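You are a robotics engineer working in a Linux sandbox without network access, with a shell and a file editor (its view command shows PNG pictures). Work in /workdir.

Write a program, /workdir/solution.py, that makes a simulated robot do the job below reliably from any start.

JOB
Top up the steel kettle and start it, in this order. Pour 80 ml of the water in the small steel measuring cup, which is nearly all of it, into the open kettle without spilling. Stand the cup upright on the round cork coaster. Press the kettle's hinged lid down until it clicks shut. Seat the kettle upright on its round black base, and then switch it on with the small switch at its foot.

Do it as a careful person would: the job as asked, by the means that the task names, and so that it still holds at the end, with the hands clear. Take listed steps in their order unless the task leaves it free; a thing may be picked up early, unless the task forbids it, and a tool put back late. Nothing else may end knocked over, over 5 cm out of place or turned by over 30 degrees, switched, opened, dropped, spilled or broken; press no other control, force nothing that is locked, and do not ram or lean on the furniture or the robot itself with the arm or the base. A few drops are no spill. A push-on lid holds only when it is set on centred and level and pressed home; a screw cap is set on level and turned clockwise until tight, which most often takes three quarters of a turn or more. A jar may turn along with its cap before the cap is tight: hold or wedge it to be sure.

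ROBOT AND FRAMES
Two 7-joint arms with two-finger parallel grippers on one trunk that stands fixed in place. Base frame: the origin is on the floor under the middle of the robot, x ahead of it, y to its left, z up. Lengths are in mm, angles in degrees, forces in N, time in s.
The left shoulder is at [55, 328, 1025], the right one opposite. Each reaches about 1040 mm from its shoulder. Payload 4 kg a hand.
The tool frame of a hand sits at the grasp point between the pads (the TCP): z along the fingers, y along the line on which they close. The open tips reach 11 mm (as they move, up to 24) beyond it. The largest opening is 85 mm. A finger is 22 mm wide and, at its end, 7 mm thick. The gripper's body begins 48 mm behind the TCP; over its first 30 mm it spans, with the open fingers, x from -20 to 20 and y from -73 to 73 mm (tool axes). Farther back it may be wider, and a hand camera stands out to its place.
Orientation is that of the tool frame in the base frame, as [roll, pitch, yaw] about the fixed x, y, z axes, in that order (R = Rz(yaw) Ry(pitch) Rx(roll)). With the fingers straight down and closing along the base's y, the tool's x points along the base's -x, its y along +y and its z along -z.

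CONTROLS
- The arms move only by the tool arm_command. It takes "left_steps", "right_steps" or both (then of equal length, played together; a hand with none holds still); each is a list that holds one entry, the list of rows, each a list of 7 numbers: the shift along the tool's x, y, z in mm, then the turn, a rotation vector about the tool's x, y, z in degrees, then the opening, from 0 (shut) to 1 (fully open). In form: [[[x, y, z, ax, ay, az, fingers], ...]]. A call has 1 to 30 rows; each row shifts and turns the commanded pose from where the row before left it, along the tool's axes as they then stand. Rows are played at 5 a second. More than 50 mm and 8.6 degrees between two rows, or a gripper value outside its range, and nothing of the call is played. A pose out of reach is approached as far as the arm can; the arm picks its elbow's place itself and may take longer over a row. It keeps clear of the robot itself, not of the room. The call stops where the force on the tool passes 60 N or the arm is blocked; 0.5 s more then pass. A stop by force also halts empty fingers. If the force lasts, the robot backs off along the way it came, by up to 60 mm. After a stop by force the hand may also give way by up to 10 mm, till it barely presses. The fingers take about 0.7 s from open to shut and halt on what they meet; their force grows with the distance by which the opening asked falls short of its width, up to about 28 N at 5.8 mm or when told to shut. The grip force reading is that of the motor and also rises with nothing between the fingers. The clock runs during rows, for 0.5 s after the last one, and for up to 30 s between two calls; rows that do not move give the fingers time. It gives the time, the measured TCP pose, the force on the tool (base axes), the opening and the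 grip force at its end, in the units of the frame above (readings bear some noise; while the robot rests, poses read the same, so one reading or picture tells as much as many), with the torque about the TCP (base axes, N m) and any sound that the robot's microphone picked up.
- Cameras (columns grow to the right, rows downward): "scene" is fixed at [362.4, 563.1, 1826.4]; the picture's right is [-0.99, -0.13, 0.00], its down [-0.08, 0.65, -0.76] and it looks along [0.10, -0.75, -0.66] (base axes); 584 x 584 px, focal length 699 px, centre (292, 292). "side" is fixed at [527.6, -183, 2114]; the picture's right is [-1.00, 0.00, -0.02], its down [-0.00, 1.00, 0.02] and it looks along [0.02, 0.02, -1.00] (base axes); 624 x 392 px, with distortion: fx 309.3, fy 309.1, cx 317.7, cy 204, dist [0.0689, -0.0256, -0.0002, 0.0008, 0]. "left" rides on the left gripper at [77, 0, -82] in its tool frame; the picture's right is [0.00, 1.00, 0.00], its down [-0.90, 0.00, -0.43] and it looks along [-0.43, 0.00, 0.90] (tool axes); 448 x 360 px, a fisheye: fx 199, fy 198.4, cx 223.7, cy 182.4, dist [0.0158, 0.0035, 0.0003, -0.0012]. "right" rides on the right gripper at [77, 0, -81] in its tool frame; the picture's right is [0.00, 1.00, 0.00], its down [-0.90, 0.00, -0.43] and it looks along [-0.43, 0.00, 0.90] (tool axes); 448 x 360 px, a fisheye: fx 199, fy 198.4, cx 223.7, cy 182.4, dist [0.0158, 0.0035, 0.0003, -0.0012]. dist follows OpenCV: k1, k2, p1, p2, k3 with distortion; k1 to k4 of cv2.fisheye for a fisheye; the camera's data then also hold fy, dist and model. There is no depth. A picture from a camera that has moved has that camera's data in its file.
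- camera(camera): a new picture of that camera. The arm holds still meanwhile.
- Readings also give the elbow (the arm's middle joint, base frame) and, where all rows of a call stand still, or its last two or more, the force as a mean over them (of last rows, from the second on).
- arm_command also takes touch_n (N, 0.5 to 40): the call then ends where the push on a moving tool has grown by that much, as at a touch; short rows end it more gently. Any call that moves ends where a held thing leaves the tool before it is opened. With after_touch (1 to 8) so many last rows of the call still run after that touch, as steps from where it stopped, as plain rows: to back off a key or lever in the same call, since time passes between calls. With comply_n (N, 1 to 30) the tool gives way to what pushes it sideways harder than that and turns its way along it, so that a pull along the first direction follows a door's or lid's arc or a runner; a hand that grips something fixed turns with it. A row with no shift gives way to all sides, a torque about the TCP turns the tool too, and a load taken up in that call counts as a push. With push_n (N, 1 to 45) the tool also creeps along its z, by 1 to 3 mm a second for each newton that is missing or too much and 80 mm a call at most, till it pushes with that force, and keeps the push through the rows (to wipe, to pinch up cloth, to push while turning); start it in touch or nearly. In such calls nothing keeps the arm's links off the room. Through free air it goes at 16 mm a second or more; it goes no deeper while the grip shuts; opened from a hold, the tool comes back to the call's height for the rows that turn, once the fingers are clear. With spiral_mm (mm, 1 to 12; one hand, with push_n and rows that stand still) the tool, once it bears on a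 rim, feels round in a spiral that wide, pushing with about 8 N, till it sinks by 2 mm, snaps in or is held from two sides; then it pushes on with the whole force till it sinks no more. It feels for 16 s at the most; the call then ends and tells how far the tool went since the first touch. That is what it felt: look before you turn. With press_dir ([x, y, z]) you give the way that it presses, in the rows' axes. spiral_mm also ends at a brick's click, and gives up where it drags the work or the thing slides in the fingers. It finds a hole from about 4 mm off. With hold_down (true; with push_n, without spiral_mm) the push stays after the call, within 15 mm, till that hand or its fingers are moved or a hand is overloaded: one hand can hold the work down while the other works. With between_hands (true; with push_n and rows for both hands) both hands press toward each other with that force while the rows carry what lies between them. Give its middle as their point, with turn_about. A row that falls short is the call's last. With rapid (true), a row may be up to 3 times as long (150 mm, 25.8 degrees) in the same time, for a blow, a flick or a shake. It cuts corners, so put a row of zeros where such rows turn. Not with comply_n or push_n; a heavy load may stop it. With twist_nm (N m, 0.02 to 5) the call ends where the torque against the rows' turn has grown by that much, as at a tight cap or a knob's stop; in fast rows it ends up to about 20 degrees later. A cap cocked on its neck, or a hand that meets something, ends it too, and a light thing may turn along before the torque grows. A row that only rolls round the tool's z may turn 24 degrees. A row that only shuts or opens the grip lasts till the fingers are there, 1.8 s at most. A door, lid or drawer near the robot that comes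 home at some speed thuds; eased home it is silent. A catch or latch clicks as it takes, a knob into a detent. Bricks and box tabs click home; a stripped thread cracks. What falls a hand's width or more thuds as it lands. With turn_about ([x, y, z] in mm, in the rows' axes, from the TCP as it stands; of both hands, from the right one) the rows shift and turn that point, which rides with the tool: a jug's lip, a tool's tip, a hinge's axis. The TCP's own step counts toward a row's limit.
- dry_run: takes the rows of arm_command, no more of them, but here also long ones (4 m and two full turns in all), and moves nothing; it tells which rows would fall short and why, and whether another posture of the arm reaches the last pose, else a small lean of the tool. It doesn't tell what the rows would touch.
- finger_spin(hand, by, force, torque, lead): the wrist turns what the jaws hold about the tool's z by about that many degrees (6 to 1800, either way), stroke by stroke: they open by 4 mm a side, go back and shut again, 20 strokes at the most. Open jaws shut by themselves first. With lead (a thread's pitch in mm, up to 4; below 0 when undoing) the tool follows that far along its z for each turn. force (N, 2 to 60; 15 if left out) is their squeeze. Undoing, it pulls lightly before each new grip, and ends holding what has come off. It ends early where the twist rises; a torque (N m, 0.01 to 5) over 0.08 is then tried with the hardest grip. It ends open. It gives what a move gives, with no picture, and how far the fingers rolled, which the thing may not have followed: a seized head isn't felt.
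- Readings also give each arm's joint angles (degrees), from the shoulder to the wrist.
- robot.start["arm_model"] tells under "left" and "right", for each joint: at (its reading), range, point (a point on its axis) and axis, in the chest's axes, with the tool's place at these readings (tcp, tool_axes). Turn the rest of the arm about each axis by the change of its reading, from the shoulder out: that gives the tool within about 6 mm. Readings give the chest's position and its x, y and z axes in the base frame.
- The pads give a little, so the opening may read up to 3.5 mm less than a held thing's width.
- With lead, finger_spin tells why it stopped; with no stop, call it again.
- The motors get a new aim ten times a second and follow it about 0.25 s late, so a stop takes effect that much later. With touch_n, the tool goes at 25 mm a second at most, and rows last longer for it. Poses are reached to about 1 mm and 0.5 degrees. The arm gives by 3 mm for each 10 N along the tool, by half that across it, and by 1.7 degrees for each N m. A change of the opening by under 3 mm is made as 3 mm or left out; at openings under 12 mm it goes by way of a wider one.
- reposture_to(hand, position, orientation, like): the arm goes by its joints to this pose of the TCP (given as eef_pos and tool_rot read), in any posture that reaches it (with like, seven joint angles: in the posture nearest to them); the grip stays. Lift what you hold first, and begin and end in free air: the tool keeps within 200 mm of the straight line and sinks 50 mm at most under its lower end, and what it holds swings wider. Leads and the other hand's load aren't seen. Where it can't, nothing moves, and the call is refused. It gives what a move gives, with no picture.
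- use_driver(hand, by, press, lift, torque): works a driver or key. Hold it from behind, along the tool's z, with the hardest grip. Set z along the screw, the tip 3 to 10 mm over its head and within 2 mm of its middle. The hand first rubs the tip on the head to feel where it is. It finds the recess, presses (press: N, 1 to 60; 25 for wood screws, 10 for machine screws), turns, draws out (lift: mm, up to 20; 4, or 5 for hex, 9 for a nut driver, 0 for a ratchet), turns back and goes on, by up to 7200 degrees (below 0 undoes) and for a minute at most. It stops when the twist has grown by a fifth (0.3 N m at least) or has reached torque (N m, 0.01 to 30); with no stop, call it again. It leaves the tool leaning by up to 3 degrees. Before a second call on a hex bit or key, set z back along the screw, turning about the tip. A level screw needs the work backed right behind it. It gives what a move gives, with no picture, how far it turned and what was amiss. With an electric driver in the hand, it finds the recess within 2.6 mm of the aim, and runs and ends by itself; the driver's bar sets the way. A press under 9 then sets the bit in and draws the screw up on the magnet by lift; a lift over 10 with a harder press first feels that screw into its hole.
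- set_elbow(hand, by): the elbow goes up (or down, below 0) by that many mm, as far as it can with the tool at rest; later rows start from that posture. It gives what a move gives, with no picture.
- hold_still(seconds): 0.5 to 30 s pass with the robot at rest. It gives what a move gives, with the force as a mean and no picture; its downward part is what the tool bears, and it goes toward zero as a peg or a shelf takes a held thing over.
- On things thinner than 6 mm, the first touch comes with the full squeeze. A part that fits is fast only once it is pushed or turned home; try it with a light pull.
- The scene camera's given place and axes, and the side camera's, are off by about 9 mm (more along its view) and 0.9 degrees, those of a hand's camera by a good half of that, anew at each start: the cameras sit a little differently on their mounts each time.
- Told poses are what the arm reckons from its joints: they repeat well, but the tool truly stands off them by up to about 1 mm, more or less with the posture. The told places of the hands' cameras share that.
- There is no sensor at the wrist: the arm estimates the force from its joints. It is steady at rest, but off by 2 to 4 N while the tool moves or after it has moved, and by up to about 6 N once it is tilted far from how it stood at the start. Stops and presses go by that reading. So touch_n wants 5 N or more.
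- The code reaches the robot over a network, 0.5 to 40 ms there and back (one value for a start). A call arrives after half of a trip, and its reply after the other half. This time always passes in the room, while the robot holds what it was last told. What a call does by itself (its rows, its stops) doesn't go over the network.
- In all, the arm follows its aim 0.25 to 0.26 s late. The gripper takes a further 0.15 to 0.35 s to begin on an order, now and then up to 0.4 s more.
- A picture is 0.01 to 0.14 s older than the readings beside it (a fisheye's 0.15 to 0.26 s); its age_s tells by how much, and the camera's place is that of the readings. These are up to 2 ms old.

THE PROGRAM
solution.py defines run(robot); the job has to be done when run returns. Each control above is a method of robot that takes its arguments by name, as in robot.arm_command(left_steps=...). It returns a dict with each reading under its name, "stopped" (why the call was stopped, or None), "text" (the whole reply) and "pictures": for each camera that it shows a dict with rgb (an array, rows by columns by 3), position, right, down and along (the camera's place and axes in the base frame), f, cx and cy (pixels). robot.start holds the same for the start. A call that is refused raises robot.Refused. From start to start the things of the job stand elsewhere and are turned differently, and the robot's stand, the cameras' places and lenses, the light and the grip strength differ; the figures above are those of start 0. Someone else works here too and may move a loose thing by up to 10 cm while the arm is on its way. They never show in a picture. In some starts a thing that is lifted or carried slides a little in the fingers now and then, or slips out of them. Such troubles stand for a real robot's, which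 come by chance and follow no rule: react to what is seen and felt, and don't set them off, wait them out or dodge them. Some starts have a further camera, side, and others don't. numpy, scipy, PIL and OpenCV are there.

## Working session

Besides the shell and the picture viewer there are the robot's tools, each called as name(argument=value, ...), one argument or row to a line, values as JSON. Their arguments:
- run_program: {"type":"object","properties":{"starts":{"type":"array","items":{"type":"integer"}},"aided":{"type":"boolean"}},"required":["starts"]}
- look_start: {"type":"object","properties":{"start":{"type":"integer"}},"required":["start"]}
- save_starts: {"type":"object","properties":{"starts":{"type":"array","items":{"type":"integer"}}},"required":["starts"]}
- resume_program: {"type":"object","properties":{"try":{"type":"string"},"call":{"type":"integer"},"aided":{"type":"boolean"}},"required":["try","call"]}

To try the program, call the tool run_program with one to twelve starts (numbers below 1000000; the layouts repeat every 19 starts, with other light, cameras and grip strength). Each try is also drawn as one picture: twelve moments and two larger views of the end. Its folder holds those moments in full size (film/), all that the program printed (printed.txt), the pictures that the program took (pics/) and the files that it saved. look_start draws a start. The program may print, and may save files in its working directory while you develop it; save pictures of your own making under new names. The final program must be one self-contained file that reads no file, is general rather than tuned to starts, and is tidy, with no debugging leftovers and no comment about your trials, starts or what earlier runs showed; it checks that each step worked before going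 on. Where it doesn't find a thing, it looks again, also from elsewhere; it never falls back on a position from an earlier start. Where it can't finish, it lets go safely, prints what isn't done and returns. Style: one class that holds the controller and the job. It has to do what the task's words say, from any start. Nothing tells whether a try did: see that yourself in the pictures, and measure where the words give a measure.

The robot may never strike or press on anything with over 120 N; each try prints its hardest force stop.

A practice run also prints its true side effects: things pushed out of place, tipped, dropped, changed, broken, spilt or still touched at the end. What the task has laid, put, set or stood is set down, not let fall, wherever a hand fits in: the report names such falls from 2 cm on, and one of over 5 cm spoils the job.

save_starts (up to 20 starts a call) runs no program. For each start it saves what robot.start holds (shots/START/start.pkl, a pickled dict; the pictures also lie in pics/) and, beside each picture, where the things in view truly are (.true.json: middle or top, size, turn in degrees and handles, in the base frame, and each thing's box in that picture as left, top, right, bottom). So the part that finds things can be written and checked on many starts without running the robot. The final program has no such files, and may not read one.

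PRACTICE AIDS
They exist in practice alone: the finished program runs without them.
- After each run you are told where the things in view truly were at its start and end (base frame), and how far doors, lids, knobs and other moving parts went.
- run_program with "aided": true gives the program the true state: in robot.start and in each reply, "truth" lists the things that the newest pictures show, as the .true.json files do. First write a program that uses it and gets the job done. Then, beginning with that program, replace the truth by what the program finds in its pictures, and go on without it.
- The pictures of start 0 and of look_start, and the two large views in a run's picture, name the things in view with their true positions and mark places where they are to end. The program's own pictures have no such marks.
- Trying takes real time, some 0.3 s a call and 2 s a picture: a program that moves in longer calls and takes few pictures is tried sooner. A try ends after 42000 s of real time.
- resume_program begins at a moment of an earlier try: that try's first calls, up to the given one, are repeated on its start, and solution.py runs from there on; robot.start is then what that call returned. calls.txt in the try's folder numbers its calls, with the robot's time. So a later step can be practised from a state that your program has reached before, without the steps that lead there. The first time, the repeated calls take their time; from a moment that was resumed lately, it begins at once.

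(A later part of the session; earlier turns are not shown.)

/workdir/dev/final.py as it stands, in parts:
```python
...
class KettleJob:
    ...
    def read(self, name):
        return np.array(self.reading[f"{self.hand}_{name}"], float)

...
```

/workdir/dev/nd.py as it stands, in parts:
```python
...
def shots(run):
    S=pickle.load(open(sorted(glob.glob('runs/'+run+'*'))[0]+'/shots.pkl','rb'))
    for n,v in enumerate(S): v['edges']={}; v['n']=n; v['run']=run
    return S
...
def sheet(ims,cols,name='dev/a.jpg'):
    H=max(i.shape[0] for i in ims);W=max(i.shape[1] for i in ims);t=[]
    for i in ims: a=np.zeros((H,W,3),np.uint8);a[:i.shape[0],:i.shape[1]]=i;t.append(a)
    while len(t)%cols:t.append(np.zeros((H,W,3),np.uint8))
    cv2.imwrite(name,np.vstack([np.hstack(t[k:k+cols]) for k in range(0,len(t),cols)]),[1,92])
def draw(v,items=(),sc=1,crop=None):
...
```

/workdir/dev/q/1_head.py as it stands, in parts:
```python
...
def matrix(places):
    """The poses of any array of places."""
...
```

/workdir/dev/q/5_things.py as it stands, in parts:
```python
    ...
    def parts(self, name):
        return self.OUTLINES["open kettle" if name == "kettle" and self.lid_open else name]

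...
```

run_program(
  starts=[57,58,60,61,62,63],
  aided=true,
)

```text
start 57: the program ran to its end; ended at 554 s after 252 calls; force stops 0; side effects: spilled 6 ml or g; something was spilt; picture: runs/026_start57/film.png
truly, at the start (base frame, mm): measuring cup middle [484.0, -205.0, 940.0], turned -1.0 degrees; kettle middle [515.0, -399.0, 1012.0], turned -133.0 degrees; cork coaster middle [504.0, -3.0, 916.0], turned 170.0 degrees; kettle lid middle [500.0, -415.0, 1170.0], turned to 81.9 degrees (shut 0.0, open 82.0); kettle base top [841.0, -416.0, 931.0], turned 180.0 degrees; kettle switch middle [428.0, -351.0, 936.0], turned to -0.0 degrees (shut 0.0, open 14.0); knotted salt sachet middle [525.0, 435.0, 955.0], turned 180.0 degrees; blender base dial middle [717.0, -232.0, 984.0], turned to 0.0 degrees (shut 0.0, open 140.0); crumpled freezer bag middle [620.0, 590.0, 931.0], turned 180.0 degrees; broccoli floret middle [732.0, 137.0, 1052.0], turned -104.0 degrees; coffee maker brew button middle [460.0, -750.0, 1186.0], slid to -0.0 (shut 0.0, open 3.0); small cutting board middle [610.0, 635.0, 916.0], turned -180.0 degrees; broccoli floret middle [733.0, 101.0, 1013.0], turned -31.0 degrees
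truly, at the end (base frame, mm): measuring cup middle [497.0, 38.0, 945.0], turned 100.0 degrees; kettle middle [815.0, -439.0, 1028.0], turned -145.0 degrees; cork coaster middle [504.0, -4.0, 917.0], turned 169.0 degrees; kettle lid middle [838.0, -423.0, 1129.0], turned to -0.0 degrees (shut 0.0, open 82.0); kettle base top [841.0, -416.0, 931.0], turned 180.0 degrees; kettle switch middle [741.0, -374.0, 943.0], turned to 14.0 degrees (shut 0.0, open 14.0); knotted salt sachet middle [525.0, 435.0, 955.0], turned 180.0 degrees
truly, parts that move: kettle lid turns from 0 (shut) to 82 (open) degrees: 81.9 at the start, -0 to 81.9 on the way, -0 at the end; kettle switch turns from 0 (shut) to 14 (open) degrees: -0 at the start, -0 to 14 on the way, 14 at the end; blender base dial turns from 0 (shut) to 140 (open) degrees: 0 at the start, 0 to 0 on the way, 0 at the end; coffee maker brew button slides from 0 (shut) to 3 (open) mm: -0 at the start, -0 to -0 on the way, -0 at the end; breakfast top drawer slides from 0 (shut) to 400 (open) mm: 0 at the start, 0 to 0 on the way, 0 at the end; coffee maker lid turns from 0 (shut) to 100 (open) degrees: -0 at the start, -0 to -0 on the way, -0 at the end; toaster browning dial turns from 0 (shut) to 250 (open) degrees: 100 at the start, 100 to 100 on the way, 100 at the end; toaster cancel button slides from 0 (shut) to 2 (open) mm: -0 at the start, -0 to -0 on the way, -0 at the end
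Could not pour 80 ml into the kettle yet: the fingers missed the handle
Could not pour 80 ml into the kettle yet: the fingers missed the handle
Could not pour 80 ml into the kettle yet: the cup has been moved
t 554 fill 89.26 pics 76

start 58: the program ran to its end; ended at 308 s after 148 calls; force stops 0; side effects: none; picture: runs/026_start58/film.png
truly, at the start (base frame, mm): measuring cup middle [474.0, -164.0, 940.0], turned 106.0 degrees; kettle middle [539.0, -350.0, 1012.0], turned -180.0 degrees; cork coaster middle [473.0, 237.0, 916.0], turned -35.0 degrees; kettle lid middle [517.0, -351.0, 1170.0], turned to 81.9 degrees (shut 0.0, open 82.0); kettle base top [841.0, -366.0, 931.0], turned 180.0 degrees; kettle switch middle [515.0, -253.0, 936.0], turned to -0.0 degrees (shut 0.0, open 14.0); knotted salt sachet middle [525.0, 485.0, 955.0], turned 180.0 degrees; broccoli floret middle [732.0, 187.0, 1052.0], turned -104.0 degrees; blender base dial middle [717.0, -182.0, 984.0], turned to 0.0 degrees (shut 0.0, open 140.0); broccoli floret middle [752.0, 208.0, 1008.0], turned -107.0 degrees; broccoli floret middle [733.0, 151.0, 1013.0], turned -31.0 degrees; crumpled freezer bag middle [620.0, 640.0, 931.0], turned 180.0 degrees; broccoli floret middle [775.0, 164.0, 1038.0], turned 90.0 degrees; broccoli floret middle [791.0, 216.0, 1027.0], turned 177.0 degrees
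truly, at the end (base frame, mm): measuring cup middle [454.0, 274.0, 945.0], turned 114.0 degrees; kettle middle [818.0, -389.0, 1028.0], turned -144.0 degrees; cork coaster middle [473.0, 237.0, 917.0], turned -35.0 degrees; kettle lid middle [841.0, -373.0, 1129.0], turned to -0.0 degrees (shut 0.0, open 82.0); kettle base top [841.0, -366.0, 931.0], turned 180.0 degrees; kettle switch middle [742.0, -326.0, 943.0], turned to 14.0 degrees (shut 0.0, open 14.0); coffee maker brew button middle [460.0, -700.0, 1186.0], slid to -0.0 (shut 0.0, open 3.0); knotted salt sachet middle [525.0, 485.0, 955.0], turned 180.0 degrees
truly, parts that move: kettle lid turns from 0 (shut) to 82 (open) degrees: 81.9 at the start, -0 to 81.9 on the way, -0 at the end; kettle switch turns from 0 (shut) to 14 (open) degrees: -0 at the start, -0 to 14 on the way, 14 at the end; blender base dial turns from 0 (shut) to 140 (open) degrees: 0 at the start, 0 to 0 on the way, 0 at the end; coffee maker brew button slides from 0 (shut) to 3 (open) mm: -0 at the start, -0 to -0 on the way, -0 at the end; breakfast top drawer slides from 0 (shut) to 400 (open) mm: 0 at the start, 0 to 0 on the way, 0 at the end; toaster cancel button slides from 0 (shut) to 2 (open) mm: -0 at the start, -0 to -0 on the way, -0 at the end; toaster lever slides from 0 (shut) to 74 (open) mm: -0 at the start, -0 to -0 on the way, -0 at the end; toaster browning dial turns from 0 (shut) to 250 (open) degrees: 100 at the start, 100 to 100 on the way, 100 at the end
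t 308 fill 89.26 pics 44

start 60: the program ran to its end; ended at 833 s after 335 calls; force stops 0; side effects: none; picture: runs/026_start60/film.png
truly, at the start (base frame, mm): measuring cup middle [410.0, -101.0, 940.0], turned 48.0 degrees; kettle middle [450.0, -321.0, 1012.0], turned -168.0 degrees; cork coaster middle [406.0, 248.0, 916.0], turned -30.0 degrees; kettle lid middle [428.0, -326.0, 1170.0], turned to 81.9 degrees (shut 0.0, open 82.0); kettle base top [741.0, -366.0, 931.0], turned 180.0 degrees; kettle switch middle [406.0, -232.0, 936.0], turned to 0.0 degrees (shut 0.0, open 14.0); knotted salt sachet middle [425.0, 485.0, 955.0], turned 180.0 degrees; broccoli floret middle [632.0, 187.0, 1052.0], turned -104.0 degrees; blender base dial middle [617.0, -182.0, 984.0], turned to 0.0 degrees (shut 0.0, open 140.0); broccoli floret middle [652.0, 208.0, 1008.0], turned -107.0 degrees; broccoli floret middle [633.0, 151.0, 1013.0], turned -31.0 degrees; broccoli floret middle [691.0, 216.0, 1027.0], turned 177.0 degrees; broccoli floret middle [675.0, 164.0, 1038.0], turned 90.0 degrees; broccoli floret middle [662.0, 116.0, 1032.0], turned -129.0 degrees; broccoli floret middle [707.0, 232.0, 981.0], turned 49.0 degrees; broccoli floret middle [650.0, 107.0, 988.0], turned 165.0 degrees
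truly, at the end (base frame, mm): measuring cup middle [384.0, 281.0, 945.0], turned 120.0 degrees; kettle middle [697.0, -222.0, 1177.0], turned -99.0 degrees; cork coaster middle [407.0, 246.0, 917.0], turned -30.0 degrees; kettle lid middle [702.0, -195.0, 1278.0], turned to -0.0 degrees (shut 0.0, open 82.0); kettle base top [741.0, -366.0, 931.0], turned -180.0 degrees; kettle switch middle [598.0, -231.0, 1101.0], turned to 0.0 degrees (shut 0.0, open 14.0); coffee maker brew button middle [360.0, -700.0, 1186.0], slid to -0.0 (shut 0.0, open 3.0); knotted salt sachet middle [425.0, 485.0, 955.0], turned 180.0 degrees; broccoli floret middle [632.0, 187.0, 1052.0], turned -104.0 degrees; broccoli floret middle [652.0, 208.0, 1008.0], turned -107.0 degrees; blender base dial middle [617.0, -182.0, 984.0], turned to 0.0 degrees (shut 0.0, open 140.0); broccoli floret middle [633.0, 151.0, 1013.0], turned -31.0 degrees
truly, parts that move: kettle lid turns from 0 (shut) to 82 (open) degrees: 81.9 at the start, -0 to 81.9 on the way, -0 at the end; kettle switch turns from 0 (shut) to 14 (open) degrees: 0 at the start, 0 to 0 on the way, 0 at the end; blender base dial turns from 0 (shut) to 140 (open) degrees: 0 at the start, 0 to 0 on the way, 0 at the end; coffee maker brew button slides from 0 (shut) to 3 (open) mm: -0 at the start, -0 to -0 on the way, -0 at the end; breakfast top drawer slides from 0 (shut) to 400 (open) mm: 0 at the start, 0 to 0 on the way, 0 at the end; toaster lever slides from 0 (shut) to 74 (open) mm: -0 at the start, -0 to -0 on the way, -0 at the end; toaster browning dial turns from 0 (shut) to 250 (open) degrees: 100 at the start, 100 to 100 on the way, 100 at the end; toaster cancel button slides from 0 (shut) to 2 (open) mm: -0 at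 the start, -0 to -0 on the way, -0 at the end
plan seat_kettle/locate 0.72 None {}
Could not seat the kettle on its base yet: no clear way was found
plan seat_kettle/locate 0.63 None {}
Could not seat the kettle on its base yet: no clear way was found
plan seat_kettle/locate 0.77 None {}
Could not seat the kettle on its base yet: no clear way was found
plan seat_kettle/locate 0.54 None {}
Could not seat the kettle on its base yet: no clear way was found
plan seat_kettle/locate 0.63 None {'wall cabinets': 18}
Could not seat the kettle on its base yet: no clear way was found
plan seat_kettle/locate 0.51 None {}
Could not seat the kettle on its base yet: no clear way was found
plan seat_kettle/locate 0.63 None {'wall cabinets': 15}
Could not seat the kettle on its base yet: no clear way was found
plan seat_kettle/locate 0.56 None {}
Could not seat the kettle on its base yet: no clear way was found
plan seat_kettle/locate 0.29 None {}
Could not seat the kettle on its base yet: no clear way was found
plan seat_kettle/locate 0.47 None {}
Could not seat the kettle on its base yet: no clear way was found
plan seat_kettle/locate 0.58 None {}
Could not seat the kettle on its base yet: no clear way was found
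plan seat_kettle/locate 0.43 None {}
Could not seat the kettle on its base yet: no clear way was found
Not done: seat the kettle on its base; switch the kettle on; take the hand clear
t 832 fill 89.26 pics 102

start 61: the program ran to its end; ended at 340 s after 158 calls; force stops 0; side effects: none; picture: runs/026_start61/film.png
truly, at the start (base frame, mm): measuring cup middle [402.0, -99.0, 940.0], turned -82.0 degrees; kettle middle [511.0, -306.0, 1012.0], turned 174.0 degrees; cork coaster middle [433.0, 63.0, 916.0], turned -103.0 degrees; kettle lid middle [489.0, -305.0, 1170.0], turned to 81.9 degrees (shut 0.0, open 82.0); kettle base top [791.0, -366.0, 931.0], turned 180.0 degrees; kettle switch middle [498.0, -208.0, 936.0], turned to -0.0 degrees (shut 0.0, open 14.0); knotted salt sachet middle [475.0, 485.0, 955.0], turned 180.0 degrees; broccoli floret middle [682.0, 187.0, 1052.0], turned -104.0 degrees; blender base dial middle [667.0, -182.0, 984.0], turned to 0.0 degrees (shut 0.0, open 140.0); broccoli floret middle [702.0, 208.0, 1008.0], turned -107.0 degrees; broccoli floret middle [683.0, 151.0, 1013.0], turned -31.0 degrees; broccoli floret middle [741.0, 216.0, 1027.0], turned 177.0 degrees; broccoli floret middle [725.0, 164.0, 1038.0], turned 90.0 degrees; broccoli floret middle [712.0, 116.0, 1032.0], turned -129.0 degrees; crumpled freezer bag middle [570.0, 640.0, 931.0], turned 180.0 degrees; broccoli floret middle [700.0, 107.0, 988.0], turned 165.0 degrees
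truly, at the end (base frame, mm): measuring cup middle [432.0, 103.0, 945.0], turned 92.0 degrees; kettle middle [762.0, -387.0, 1028.0], turned -142.0 degrees; cork coaster middle [433.0, 63.0, 917.0], turned -103.0 degrees; kettle lid middle [785.0, -370.0, 1129.0], turned to -0.0 degrees (shut 0.0, open 82.0); kettle base top [791.0, -366.0, 931.0], turned 180.0 degrees; kettle switch middle [685.0, -325.0, 943.0], turned to 14.0 degrees (shut 0.0, open 14.0); coffee maker brew button middle [410.0, -700.0, 1186.0], slid to -0.0 (shut 0.0, open 3.0); knotted salt sachet middle [475.0, 485.0, 955.0], turned 180.0 degrees; broccoli floret middle [682.0, 187.0, 1052.0], turned -104.0 degrees
truly, parts that move: kettle lid turns from 0 (shut) to 82 (open) degrees: 81.9 at the start, -0 to 81.9 on the way, -0 at the end; kettle switch turns from 0 (shut) to 14 (open) degrees: -0 at the start, -0 to 14 on the way, 14 at the end; blender base dial turns from 0 (shut) to 140 (open) degrees: 0 at the start, 0 to 0 on the way, 0 at the end; coffee maker brew button slides from 0 (shut) to 3 (open) mm: -0 at the start, -0 to -0 on the way, -0 at the end; breakfast top drawer slides from 0 (shut) to 400 (open) mm: 0 at the start, 0 to 0 on the way, 0 at the end; toaster lever slides from 0 (shut) to 74 (open) mm: -0 at the start, -0 to -0 on the way, -0 at the end; toaster browning dial turns from 0 (shut) to 250 (open) degrees: 100 at the start, 100 to 100 on the way, 100 at the end; toaster cancel button slides from 0 (shut) to 2 (open) mm: -0 at the start, -0 to -0 on the way, -0 at the end
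t 340 fill 88.33500000000001 pics 46

start 62: the program ran to its end; ended at 352 s after 166 calls; force stops 0; side effects: none; picture: runs/026_start62/film.png
truly, at the start (base frame, mm): measuring cup middle [403.0, -202.0, 940.0], turned -13.0 degrees; kettle middle [439.0, -350.0, 1012.0], turned -180.0 degrees; cork coaster middle [402.0, 5.0, 916.0], turned -6.0 degrees; kettle lid middle [417.0, -351.0, 1170.0], turned to 81.9 degrees (shut 0.0, open 82.0); kettle base top [741.0, -366.0, 931.0], turned 180.0 degrees; kettle switch middle [415.0, -253.0, 936.0], turned to -0.0 degrees (shut 0.0, open 14.0); blender base dial middle [617.0, -182.0, 984.0], turned to 0.0 degrees (shut 0.0, open 140.0); knotted salt sachet middle [425.0, 485.0, 955.0], turned 180.0 degrees; blender base middle [715.0, -165.0, 996.0], turned -80.0 degrees; broccoli floret middle [632.0, 187.0, 1052.0], turned -104.0 degrees; broccoli floret middle [652.0, 208.0, 1008.0], turned -107.0 degrees; broccoli floret middle [633.0, 151.0, 1013.0], turned -31.0 degrees; broccoli floret middle [691.0, 216.0, 1027.0], turned 177.0 degrees; broccoli floret middle [691.0, 44.0, 1037.0], turned 105.0 degrees; broccoli floret middle [675.0, 164.0, 1038.0], turned 90.0 degrees; kettle base middle [741.0, -366.0, 925.0], turned -150.0 degrees
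truly, at the end (base frame, mm): measuring cup middle [399.0, 44.0, 945.0], turned 94.0 degrees; kettle middle [716.0, -389.0, 1028.0], turned -144.0 degrees; cork coaster middle [402.0, 4.0, 917.0], turned -6.0 degrees; kettle lid middle [739.0, -373.0, 1129.0], turned to -0.0 degrees (shut 0.0, open 82.0); kettle base top [741.0, -366.0, 931.0], turned -180.0 degrees; kettle switch middle [640.0, -326.0, 943.0], turned to 14.0 degrees (shut 0.0, open 14.0); coffee maker brew button middle [360.0, -700.0, 1186.0], slid to -0.0 (shut 0.0, open 3.0); knotted salt sachet middle [425.0, 485.0, 955.0], turned 180.0 degrees; broccoli floret middle [632.0, 187.0, 1052.0], turned -104.0 degrees; broccoli floret middle [652.0, 208.0, 1008.0], turned -107.0 degrees; blender base dial middle [617.0, -182.0, 984.0], turned to 0.0 degrees (shut 0.0, open 140.0); broccoli floret middle [633.0, 151.0, 1013.0], turned -31.0 degrees
truly, parts that move: kettle lid turns from 0 (shut) to 82 (open) degrees: 81.9 at the start, -0 to 81.9 on the way, -0 at the end; kettle switch turns from 0 (shut) to 14 (open) degrees: -0 at the start, -0 to 14 on the way, 14 at the end; blender base dial turns from 0 (shut) to 140 (open) degrees: 0 at the start, 0 to 0 on the way, 0 at the end; coffee maker brew button slides from 0 (shut) to 3 (open) mm: -0 at the start, -0 to -0 on the way, -0 at the end; breakfast top drawer slides from 0 (shut) to 400 (open) mm: 0 at the start, 0 to 0 on the way, 0 at the end; toaster lever slides from 0 (shut) to 74 (open) mm: -0 at the start, -0 to -0 on the way, -0 at the end; toaster browning dial turns from 0 (shut) to 250 (open) degrees: 100 at the start, 100 to 100 on the way, 100 at the end; toaster cancel button slides from 0 (shut) to 2 (open) mm: -0 at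 the start, -0 to -0 on the way, -0 at the end
right hand out of reach, approached as far as the arm can: row 1 (row 1: joint 6 at its end (1 is at the shoulder); short by 17.0 mm and 2.0 degrees) 
Could not raise the arms yet: the arm fell short of its goal
t 352 fill 89.26 pics 46

start 63: the program ran to its end; ended at 362 s after 165 calls; force stops 0; side effects: none; picture: runs/026_start63/film.png
truly, at the start (base frame, mm): measuring cup middle [547.0, -165.0, 940.0], turned -18.0 degrees; kettle middle [461.0, -392.0, 1012.0], turned -130.0 degrees; cork coaster middle [515.0, 109.0, 916.0], turned 13.0 degrees; kettle lid middle [448.0, -409.0, 1170.0], turned to 81.9 degrees (shut 0.0, open 82.0); kettle base top [791.0, -366.0, 931.0], turned 180.0 degrees; kettle switch middle [371.0, -349.0, 936.0], turned to -0.0 degrees (shut 0.0, open 14.0); knotted salt sachet middle [475.0, 485.0, 955.0], turned 180.0 degrees; broccoli floret middle [682.0, 187.0, 1052.0], turned -104.0 degrees; blender base dial middle [667.0, -182.0, 984.0], turned to 0.0 degrees (shut 0.0, open 140.0); coffee maker brew button middle [410.0, -700.0, 1186.0], slid to -0.0 (shut 0.0, open 3.0); broccoli floret middle [702.0, 208.0, 1008.0], turned -107.0 degrees; broccoli floret middle [683.0, 151.0, 1013.0], turned -31.0 degrees; broccoli floret middle [741.0, 216.0, 1027.0], turned 177.0 degrees; broccoli floret middle [725.0, 164.0, 1038.0], turned 90.0 degrees; broccoli floret middle [712.0, 116.0, 1032.0], turned -129.0 degrees; crumpled freezer bag middle [570.0, 640.0, 931.0], turned 180.0 degrees
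truly, at the end (base frame, mm): measuring cup middle [495.0, 145.0, 945.0], turned 123.0 degrees; kettle middle [769.0, -391.0, 1028.0], turned -140.0 degrees; cork coaster middle [515.0, 109.0, 917.0], turned 12.0 degrees; kettle lid middle [791.0, -373.0, 1129.0], turned to -0.0 degrees (shut 0.0, open 82.0); kettle base top [791.0, -366.0, 931.0], turned 180.0 degrees; kettle switch middle [690.0, -333.0, 943.0], turned to 14.0 degrees (shut 0.0, open 14.0); coffee maker brew button middle [410.0, -700.0, 1186.0], slid to -0.0 (shut 0.0, open 3.0); knotted salt sachet middle [475.0, 485.0, 955.0], turned 180.0 degrees
truly, parts that move: kettle lid turns from 0 (shut) to 82 (open) degrees: 81.9 at the start, -0 to 81.9 on the way, -0 at the end; kettle switch turns from 0 (shut) to 14 (open) degrees: -0 at the start, -0 to 14 on the way, 14 at the end; blender base dial turns from 0 (shut) to 140 (open) degrees: 0 at the start, 0 to 0 on the way, 0 at the end; coffee maker brew button slides from 0 (shut) to 3 (open) mm: -0 at the start, -0 to -0 on the way, -0 at the end; breakfast top drawer slides from 0 (shut) to 400 (open) mm: 0 at the start, 0 to 0 on the way, 0 at the end; toaster cancel button slides from 0 (shut) to 2 (open) mm: -0 at the start, -0 to -0 on the way, -0 at the end; coffee maker lid turns from 0 (shut) to 100 (open) degrees: -0 at the start, -0 to -0 on the way, -0 at the end; toaster browning dial turns from 0 (shut) to 250 (open) degrees: 100 at the start, 100 to 100 on the way, 100 at the end
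t 362 fill 89.26 pics 46
```

```bash
cd /workdir; grep -v "survey" runs/026_start57/log.txt | cut -c1-190 | head -50; echo; grep -n "survey" runs/026_start57/log.txt | grep cup; echo ------; grep -v "survey" runs/026_start60/log.txt | grep "seat_kettle" | cut -c1-200 | head -22
```

```text
  35.3 cal [ 3.6 -0.9 -5.9 -0.1  0.1  0.1]
  50.8 cal [-2.6  0.8  3.1  0.2  0.  -0.2]
  50.8 plan turn_cup/locate 0.01 [10. 10.  0.] {}
  67.0 search turn_cup/locate cup #6 right 0.29 [-94.2  33.1   0.   90.5]
  67.0 plan turn_cup/locate 0.01 [ 22.  11. 360.] {}
  69.0 search turn_cup/locate cup #7 right 0.17 [  -2.4    0.1    0.  -109.9]
  69.0 plan turn_cup/locate 0.01 [12. 10.  8.] {}
  71.0 search turn_cup/locate cup #8 right 0.24 [   0.4   -1.1    0.  -109.4]
  72.8 plan take_cup/turn_cup 0.15 [100.   0.   1.  -5.   0.   0.] {}
  77.5 confirm turn_cup/confirm cup #9 0.20 fit [   1.3   -2.     0.  -105.1] used [   0.4   -1.2    0.  -108.2]
  87.0 plan turn_cup/locate 0.01 [  7.  10. 360.] {}
  92.0 search turn_cup/locate cup #10 right 0.29 [-92.3  32.9   0.   91.7]
  92.0 plan turn_cup/locate 0.01 [29. 15. 24.] {}
  94.1 search turn_cup/locate cup #11 right 0.23 [  -0.    -2.     0.  -109.8]
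  94.1 plan turn_cup/locate 0.01 [16.  8. 13.] {}
  96.0 search turn_cup/locate cup #12 right 0.24 [   0.2   -1.7    0.  -109.4]
  97.0 plan take_cup/turn_cup 0.15 [94.  1.  1. -5.  2.  0.] {}
 101.4 confirm turn_cup/confirm cup #13 0.20 fit [   1.2   -2.5    0.  -105.4] used [   0.2   -1.8    0.  -108.4]
 125.1 cal [ 2.8  2.3 -9.7  0.2  0.1  0.1]
 141.3 cal [-3.6  1.2  8.4  0.4  0.3 -1.4]
 141.3 plan turn_cup/locate 0.01 [ 8. 10. 12.] {}
 166.9 search turn_cup/locate cup #20 right 0.29 [-93.5  32.3   0.   93.6]
 166.9 plan turn_cup/locate 0.01 [28. 11. 29.] {}
 168.9 search turn_cup/locate cup #21 right 0.17 [-199.3   97.8    0.   167.5]
 186.7 cal [ 3.2  3.8 -5.1  0.3  0.1  0.3]
 200.3 cal [-0.7  5.4 27.   0.7  0.1 -0.6]
 200.3 plan turn_cup/locate 0.01 [10.  7.  5.] {}
 224.6 search turn_cup/locate cup #28 right 0.18 [-11.2 -11.3   0.    4.7]
 225.7 plan take_cup/turn_cup 0.21 [95.  0.  0. -4.  0.  2.] {}
 228.4 search turn_cup/confirm cup #29 right 0.28 [-20.6  84.9   0.   92. ]
 228.4 confirm turn_cup/confirm cup #29 0.16 fit [ 5.6  3.3  0.  -3.8] used [-20.6  84.9   0.   92. ]
 251.2 cal [ 3.7  2.  -5.7  0.1  0.2  0.1]
 267.7 cal [-1.1  2.1 -0.2  0.4 -0.1 -0.2]
 267.7 plan turn_cup/locate 0.01 [15.  7.  5.] {}
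 290.0 search turn_cup/locate cup #36 right 0.28 [ 1.1 -3.4  0.   1.3]
 291.0 plan take_cup/turn_cup 0.10 [93.  0.  0. -1.  1.  0.] {}
 293.6 confirm turn_cup/confirm cup #37 0.29 fit [ 0.9 -2.8  0.   1. ] used [ 1.1 -3.4  0.   1.3]
 311.3 plan take_cup/locate 0.01 [-84.   3. 148.] {}
 316.3 search take_cup/locate cup #38 left 0.28 [-1.9  2.6  0.  -0.2]
 316.3 search take_cup/watch kettle #39 left 0.20 [-61.8 127.6   0.  -82.6]
 316.3 search take_cup/watch kettle #40 right 0.60 [-1.8  1.1  0.   0.9]
 319.1 plan pour/take_cup 0.16 [ 58. 100.  86.  18.  85.] {'kettle': 25}
 331.0 confirm take_cup/confirm cup #41 0.20 fit [-1.6  2.3  0.   1. ] used [-1.9  2.6  0.  -0.2]
 334.1 confirm take_cup/confirm cup #42 0.27 fit [-2.3  2.7  0.   0.2] used [-1.9  2.6  0.  -0.2]
 334.1 water 90.2
 338.6 grip take_cup/check_grip cup #43 0.28 seen [2.1 2.3 0.5 0.  0.4 0.7] left [-1.3 -0.4 -0.7] tilt 0 w 18.1 39.2
 338.6 water 89.3
 338.6 plan pour 0.15 [103.  84.  19.  63.] {'kettle': 25}
 345.9 grip pour/check_grip cup #44 0.29 seen [ 2.7  0.2  3.   0.8 -0.6 -0.3] left [-1.7  0.1 -1.4] tilt 0 w 18.1 39.1
 345.9 water 89.3

4:  50.8 search survey cup #5 right 0.25 [ 1.  -1.1  0.   0. ]
27: 141.3 search survey cup #19 right 0.15 [296.1 -58.6   0.  -97.7]
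38: 200.3 search locate/survey cup #27 right 0.21 [ 1.9 -4.2  0.   0.7]
50: 267.7 search survey cup #35 right 0.22 [ 0.7 -1.   0.   0.1]
------
 188.3 plan seat_kettle/locate 0.00 [  0.  26. 183.] {}
 189.4 search seat_kettle/locate kettle #32 right 0.56 [-1.6 -1.3  0.  -0.5]
 191.2 plan seat_kettle/turn_kettle 0.18 [290.   5.] {}
 210.3 plan seat_kettle/locate 0.01 [-15.  15. 207.] {}
 222.0 search seat_kettle/locate base #34 right 0.51 [ 740.1 -366.5  914.   150.9]
 222.0 search seat_kettle blender #35 right 0.35 [-1.7 -1.9  0.   0. ]
 222.0 plan seat_kettle/locate 0.00 [  0.  29. 240.] {}
 227.2 search seat_kettle/locate kettle #36 right 0.53 [-1.8 -0.1  0.   0.3]
 228.8 plan seat_kettle 0.62 [  5.  16. 217.   0.  72. 125.] {'left appliances': 11}
 246.1 confirm seat_kettle/confirm kettle #37 0.51 fit [ 0.1  0.2  0.  -0.7] used [-1.7 -0.1  0.   0.3]
 249.1 confirm seat_kettle/confirm kettle #38 0.47 fit [-1.6  0.3  0.   0.3] used [-1.7 -0.1  0.   0.3]
 253.8 grip seat_kettle/check_grip kettle #39 0.52 seen [ 1.9  0.1  1.3 -1.1  0.4  3.7] left [ 1.  -0.9  1.4] tilt 2 w 47.9 21.0
 260.9 grip seat_kettle/check_grip kettle #40 0.31 seen [-0.   2.6 -3.   1.1  0.2  1.2] left [  6.4  18.2 -19.1] tilt 7 w 50.7 22.2
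 267.3 STOP seat_kettle stopped in row 12 (right hand): the force on the tool changed by as much as was asked; the commanded pose now 
 272.7 plan seat_kettle/locate 0.00 [ -3.  30. 178.] {}
 282.6 search seat_kettle/locate kettle #41 right 0.25 [ 101.9 -186.1 -149.    87.8]
 282.6 plan seat_kettle/locate 0.72 None {}
 284.5 plan seat_kettle/locate 0.63 None {}
 339.6 plan seat_kettle/locate 0.77 None {}
 395.4 plan seat_kettle/locate 0.54 None {}
 452.8 plan seat_kettle/locate 0.63 None {'wall cabinets': 18}
 507.4 plan seat_kettle/locate 0.51 None {}
```

View /workdir/runs/026_start60/film.png

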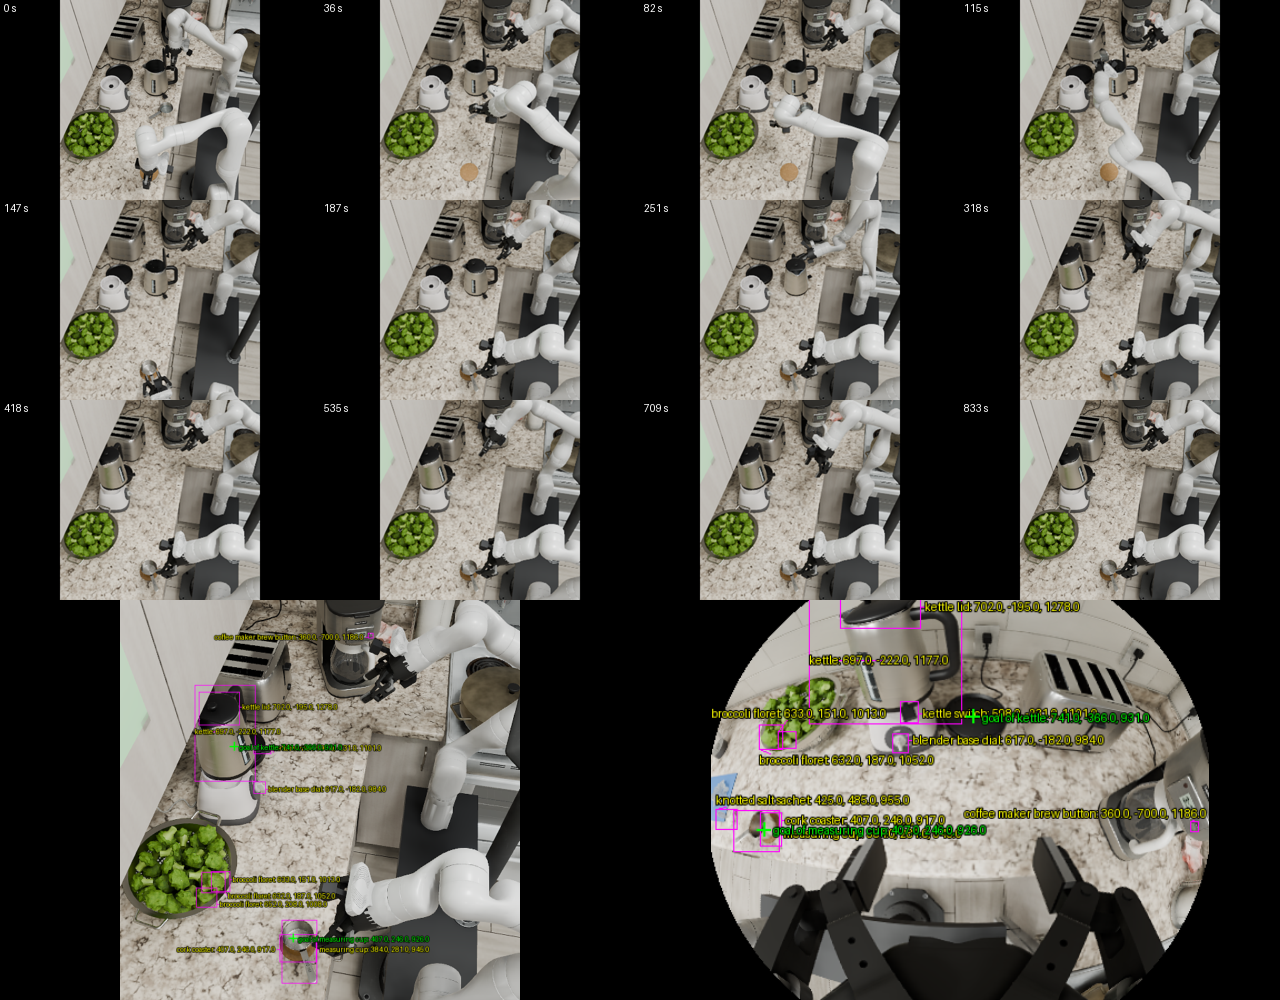

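```bash
cd /workdir; cat > dev/h1.py <<'E'
exec(open('/workdir/dev/nd.py').read())
ims=[]
S=shots('026_start60'); j.lid_open=False
for n in (38,39,40,41):
    v=S[n]; ims.append(draw(v,[(np.vstack(j.parts('kettle')),v['tool']@inv(v['grip']))] if n<41 else [],1.2))
    k=v['truth']['kettle']; print(n,k['centre'],k['yaw'],k['tilt'],v['read']['right_wrist_force'],v['read']['right_ft_torque'],v['read']['right_grip_width'],v['tool'][:3,3])
S=shots('026_start57')
for n in (6,7,8,28,29):
    v=S[n]; ims.append(draw(v,[(np.vstack(j.parts('cup')),matrix(S[n+1]['where']['cup']))],1.2))
sheet(ims,3)
E
python dev/h1.py
```

```text
38 [490.0, -345.0, 1012.0] -71.0 0 [-2.7, 0.0, 0.8] [0.36, -0.51, -0.18] 80.2 [ 519.3 -432.2 1029.8]
39 [485.0, -348.0, 1038.0] -68.0 2 [-0.8, -1.0, -15.7] [-0.92, -1.15, 0.07] 47.9 [ 519.2 -433.7 1054.9]
40 [645.0, -404.0, 1075.0] -157.0 7 [1.6, 0.4, -13.4] [-0.28, 1.1, -0.26] 50.7 [ 565.3 -441.7 1114.5]
41 [697.0, -222.0, 1177.0] -99.0 0 [-0.4, 0.2, 1.6] [0.09, -0.16, -0.14] 80.2 [ 597.2 -359.8 1247.8]
```

View /workdir/dev/a.jpg

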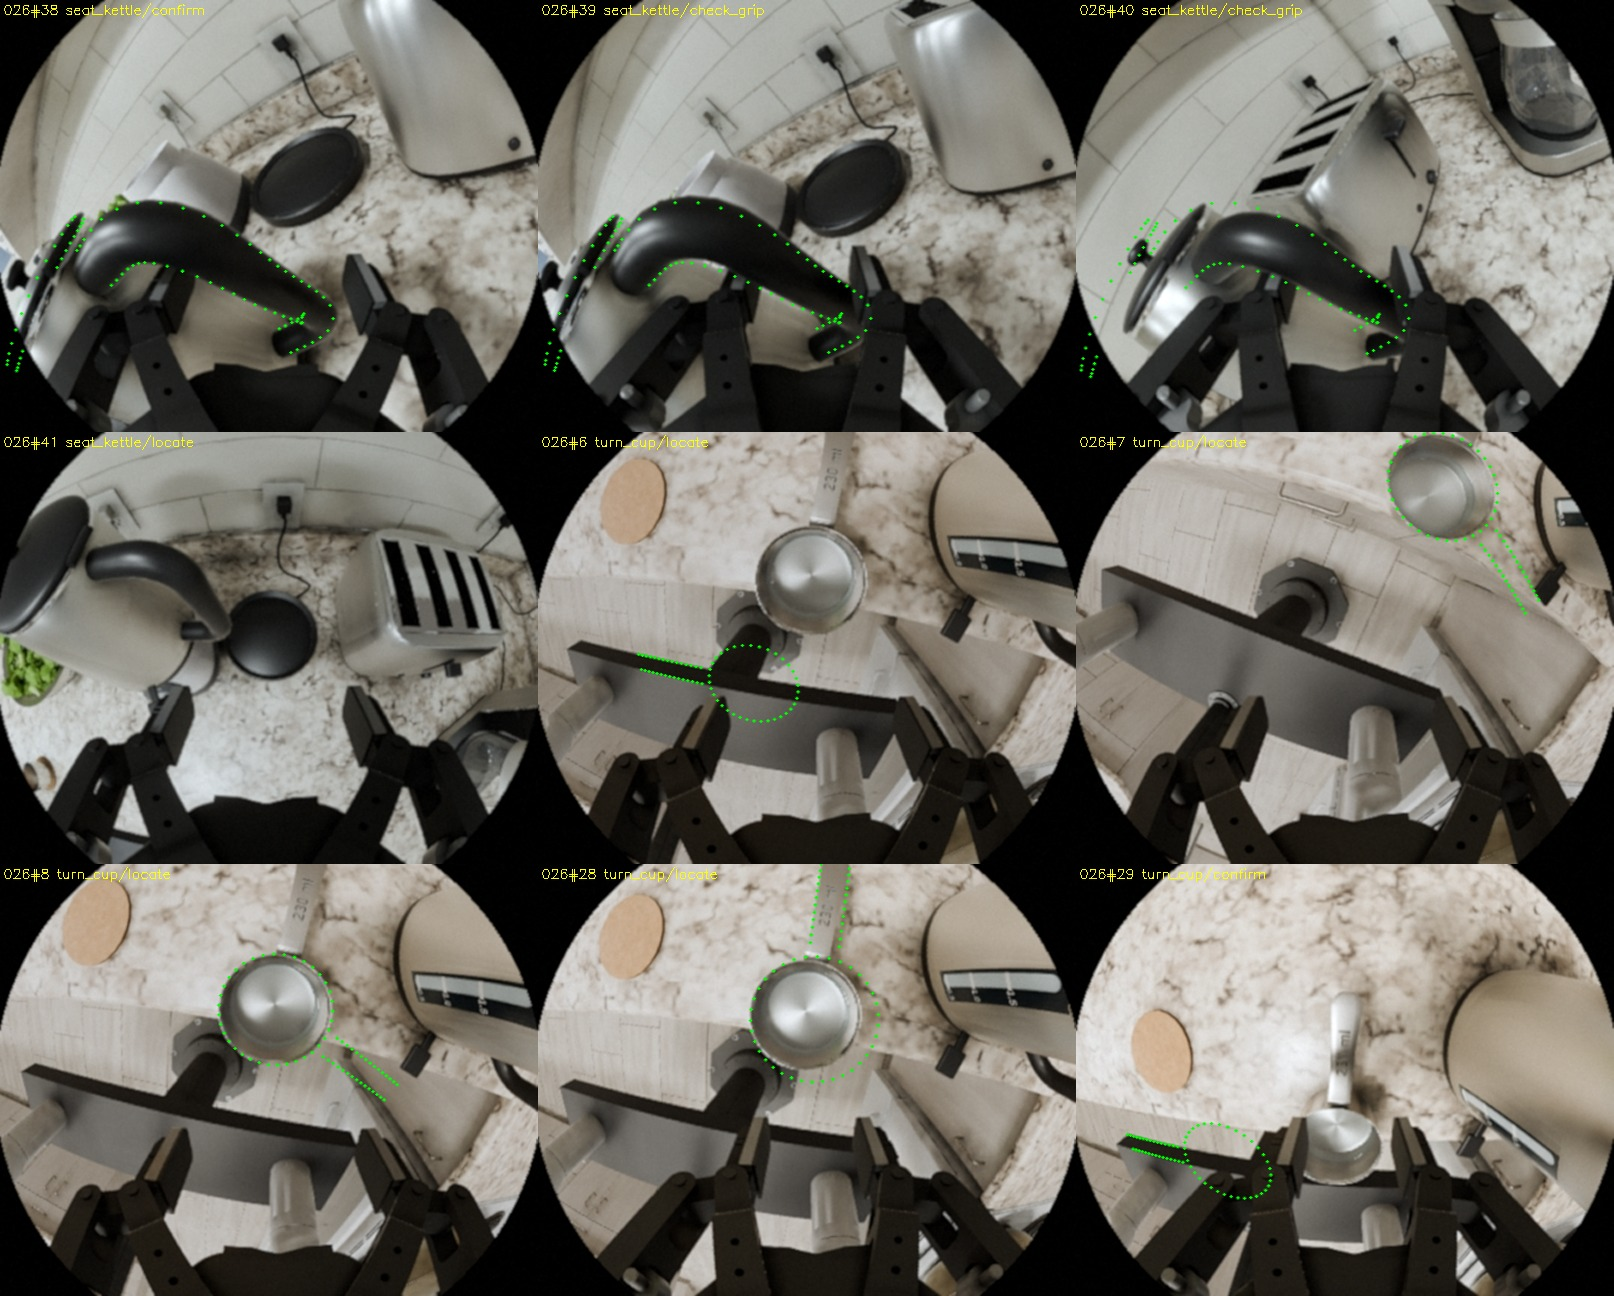

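```bash
cd /workdir; grep -H " grip " runs/02[456]_start*/log.txt | grep kettle | sed 's/runs.//; s/.log.txt//; s/seat_kettle.check_grip//' | cut -c1-170; grep -H "cal " runs/02[456]_start*/log.txt | awk '$2<60' | sed 's/runs.//; s/.log.txt//' | paste - - | cut -c1-150; grep -A12 "345.9 water" runs/026_start57/log.txt | cut -c1-170; awk '$2>248 && $2<285' runs/026_start60/calls.txt | paste - - - -
```

```text
024_start2: 259.2 grip  kettle #39 0.50 seen [ 4.7 -1.2 -1.9 -2.2  2.2  5.3] left [-1.6  3.8  1.6] tilt 3 w 46.2 24.6
024_start2: 265.6 grip  kettle #40 0.44 seen [ 1.8  3.5 -1.8  1.9 -0.1 -1.8] left [-0.9  4.3  1.3] tilt 2 w 46.2 24.8
025_start38: 283.0 grip  kettle #41 0.45 seen [ 2.9 -1.9  0.1 -0.7  1.   0.2] left [1.6 0.8 1.2] tilt 1 w 48.0 18.5
025_start38: 288.7 grip  kettle #42 0.41 seen [ 0.4  1.8 -1.6  3.6  2.7 -1.3] left [ 0.9  1.4 -2.6] tilt 1 w 48.4 20.1
025_start41: 289.4 grip  kettle #45 0.51 seen [ 2.1  0.5 -0.1  0.4  2.5  3.6] left [1.9 1.4 0.4] tilt 3 w 46.4 21.6
025_start41: 296.9 grip  kettle #46 0.43 seen [ 2.2 -0.5 -4.5 -0.7 -0.8 -0. ] left [ 1.1  2.9 -5.2] tilt 1 w 47.6 21.6
026_start57: 501.2 grip  kettle #71 0.47 seen [ 0.3  2.7 -0.6  2.   2.2  4. ] left [ 2.1  4.6 -0.8] tilt 1 w 48.1 19.7
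026_start57: 508.0 grip  kettle #72 0.48 seen [ 1.5  0.9 -0.4  1.5  1.4  0. ] left [ 1.9  8.2 -0.9] tilt 1 w 48.1 20.5
026_start58: 255.4 grip  kettle #39 0.43 seen [ 2.6 -1.6 -0.2 -0.6  2.2 -0.2] left [1.5 1.1 1.3] tilt 2 w 46.7 24.4
026_start58: 261.2 grip  kettle #40 0.43 seen [-0.   3.1 -0.8  3.3  2.1  0.4] left [1.4 1.4 0.2] tilt 1 w 46.7 24.6
026_start60: 253.8 grip  kettle #39 0.52 seen [ 1.9  0.1  1.3 -1.1  0.4  3.7] left [ 1.  -0.9  1.4] tilt 2 w 47.9 21.0
026_start60: 260.9 grip  kettle #40 0.31 seen [-0.   2.6 -3.   1.1  0.2  1.2] left [  6.4  18.2 -19.1] tilt 7 w 50.7 22.2
026_start61: 287.5 grip  kettle #41 0.49 seen [ 2.1 -0.1  1.6 -0.6 -1.9  3.6] left [ 1.7  0.3 -2.3] tilt 2 w 50.5 17.9
026_start61: 293.5 grip  kettle #42 0.43 seen [ 2.2 -0.7  0.6 -1.1 -1.4  1.3] left [ 1.2  1.8 -2.9] tilt 3 w 51.3 19.9
026_start62: 297.9 grip  kettle #41 0.45 seen [-0.1  2.3 -1.5  2.6  1.4  2.3] left [ 1.6  1.2 -1.8] tilt 0 w 48.8 19.3
026_start62: 304.8 grip  kettle #42 0.46 seen [ 1.3  0.8 -2.3  1.7  0.8  0.5] left [ 2.4  6.1 -3.1] tilt 1 w 49.6 20.4
026_start63: 311.4 grip  kettle #41 0.46 seen [ 3.2 -2.4  4.   1.5  0.3  1.4] left [1.2 2.3 0.4] tilt 2 w 47.6 19.9
026_start63: 318.7 grip  kettle #42 0.40 seen [ 1.1 -0.9  0.2  2.4  2.1 -0.8] left [ 0.   3.6 -1.3] tilt 1 w 47.6 20.4
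024_start2:  35.4 cal [-1.9 -0.2 -4.  -0.   0.   0.3]	024_start2:  50.8 cal [ 1.5  6.3 -6.4 -0.  -0.3 -0.1]
025_start38:  35.1 cal [ 0.9  0.6 -8.2 -0.9  0.4 -0. ]	025_start38:  50.4 cal [ 5.2  8.8  5.2 -0.4 -0.4  0.1]
025_start39:  35.2 cal [-0.3 -1.2  6.2 -0.3 -0.7 -0.2]	025_start39:  50.6 cal [ 1.6 -0.9  1.7 -0.5  1.1  0.3]
025_start41:  35.2 cal [ 6.1  5.2  0.3  0.4 -0.5  0.1]	025_start41:  50.6 cal [ 0.4  4.5  2.5 -0.1 -0.2 -0.5]
026_start57:  35.3 cal [ 3.6 -0.9 -5.9 -0.1  0.1  0.1]	026_start57:  50.8 cal [-2.6  0.8  3.1  0.2  0.  -0.2]
026_start58:  35.6 cal [ 0.3 -3.5 -4.9  0.  -0.2 -0. ]	026_start58:  51.1 cal [ 6.6  9.8  1.5 -0.1 -0.5 -0.4]
026_start60:  35.5 cal [ 8.   2.7 -8.2  0.1 -0.2 -0.2]	026_start60:  51.0 cal [ 2.4  4.4 -1.8 -0.1 -0.5 -0.1]
026_start61:  35.4 cal [ 0.8  4.   7.1  0.4  0.4 -0.3]	026_start61:  50.9 cal [ 1.4  0.7 -3.7  0.3 -0.2 -0.1]
026_start62:  42.5 cal [-1.7 -0.5 -0.3  0.5  0.2 -0. ]	026_start62:  57.2 cal [ 1.8  2.9  1.4 -0.1  0.2  0. ]
026_start63:  35.4 cal [ 1.1  3.3 -9.5 -0.3  0.   0.2]	026_start63:  51.0 cal [ 5.4 -1.2 -6.6 -0.  -0.  -0.2]
 345.9 water 89.3
 345.9 search pour/watch kettle #45 left 0.32 [-2.9 -0.4  0.  -0.3]
 345.9 search pour/watch kettle #46 right 0.61 [-1.8  1.   0.   1. ]
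 351.8 grip pour/check_grip cup #47 0.31 seen [ 1.6  3.7 -0.8  0.1  0.7  2. ] left [-1.8 -0.7 -1.1] tilt 20 w 18.1 39.4
 351.8 search pour/watch kettle #48 left 0.30 [-4.2  1.   0.   1.1]
 351.8 search pour/watch kettle #49 right 0.61 [-1.8  0.9  0.   0.9]
 351.8 lid [0.39, 0.35]
 377.4 grip pour/check_grip cup #52 0.27 seen [ 1.6  0.4  1.5  0.7 -0.4 -0.2] left [-2.3 -0.8 -1.3] tilt 0 w 18.1 38.9
 377.4 water 0.0
 377.4 search put_cup/watch coaster #53 left 0.15 [-118.   -29.7    0.     0. ]
 377.4 search put_cup/watch coaster #54 right 0.45 [-1.5  0.7  0.   0. ]
 377.4 plan put_cup 0.03 [101.] {}
 381.9 grip put_cup/check_grip cup #55 0.34 seen [ 3.   0.5  0.2  0.8 -2.9 -0.1] left [-0.9 -0.6 -2.4] tilt 3 w 18.1 39.8
120 249.1 s arm_command	121 249.1 s camera	122 251.2 s arm_command	123 253.8 s arm_command
124 253.9 s camera	125 260.9 s arm_command	126 260.9 s camera	127 264.3 s arm_command
128 267.3 s arm_command	129 269.2 s arm_command	130 270.8 s arm_command	131 272.7 s arm_command
132 275.9 s reposture_to	133 278.9 s reposture_to	134 282.6 s reposture_to	135 282.7 s camera
136 284.5 s arm_command			
```

```bash
cd /workdir; ls runs/026_start57/film; grep -H "plan pour " runs/02[456]_start*/log.txt | sed 's/runs.//; s/.log.txt//' | cut -c1-120;  cat > dev/h2.py <<'E'
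exec(open('/workdir/dev/nd.py').read())
S=shots('026_start57')
ims=[draw(S[n],[],1.2) for n in (47,49,52,54,55,56)]
sheet(ims,3)
E
python dev/h2.py
```

```text
00_0s.png
01_28s.png
02_67s.png
03_87s.png
04_108s.png
05_136s.png
06_187s.png
07_254s.png
08_322s.png
09_385s.png
10_481s.png
11_554s.png
024_start2:  90.0 plan pour 0.19 [ 88. 101.   5.  84.] {'kettle': 25}
025_start38: 104.8 plan pour 0.15 [107.  82.  19. 104.] {'kettle': 25}
025_start41: 124.4 plan pour 0.28 [92. 82.  8. 57.] {'kettle': 24}
026_start57: 338.6 plan pour 0.15 [103.  84.  19.  63.] {'kettle': 25}
026_start58:  94.7 plan pour 0.24 [100.  79.   7.  92.] {'kettle': 24}
026_start60:  93.1 plan pour 0.81 [86. 95. 17. 66.] {'kettle': 25, 'left appliances': 6}
026_start61: 128.6 plan pour 0.33 [ 91. 100.   5.  86.] {'kettle': 25}
026_start62: 137.7 plan pour 0.20 [89. 78. 20. 90.] {'kettle': 24}
026_start63: 141.3 plan pour 0.17 [98. 79. 20. 58.] {'kettle': 25}
```

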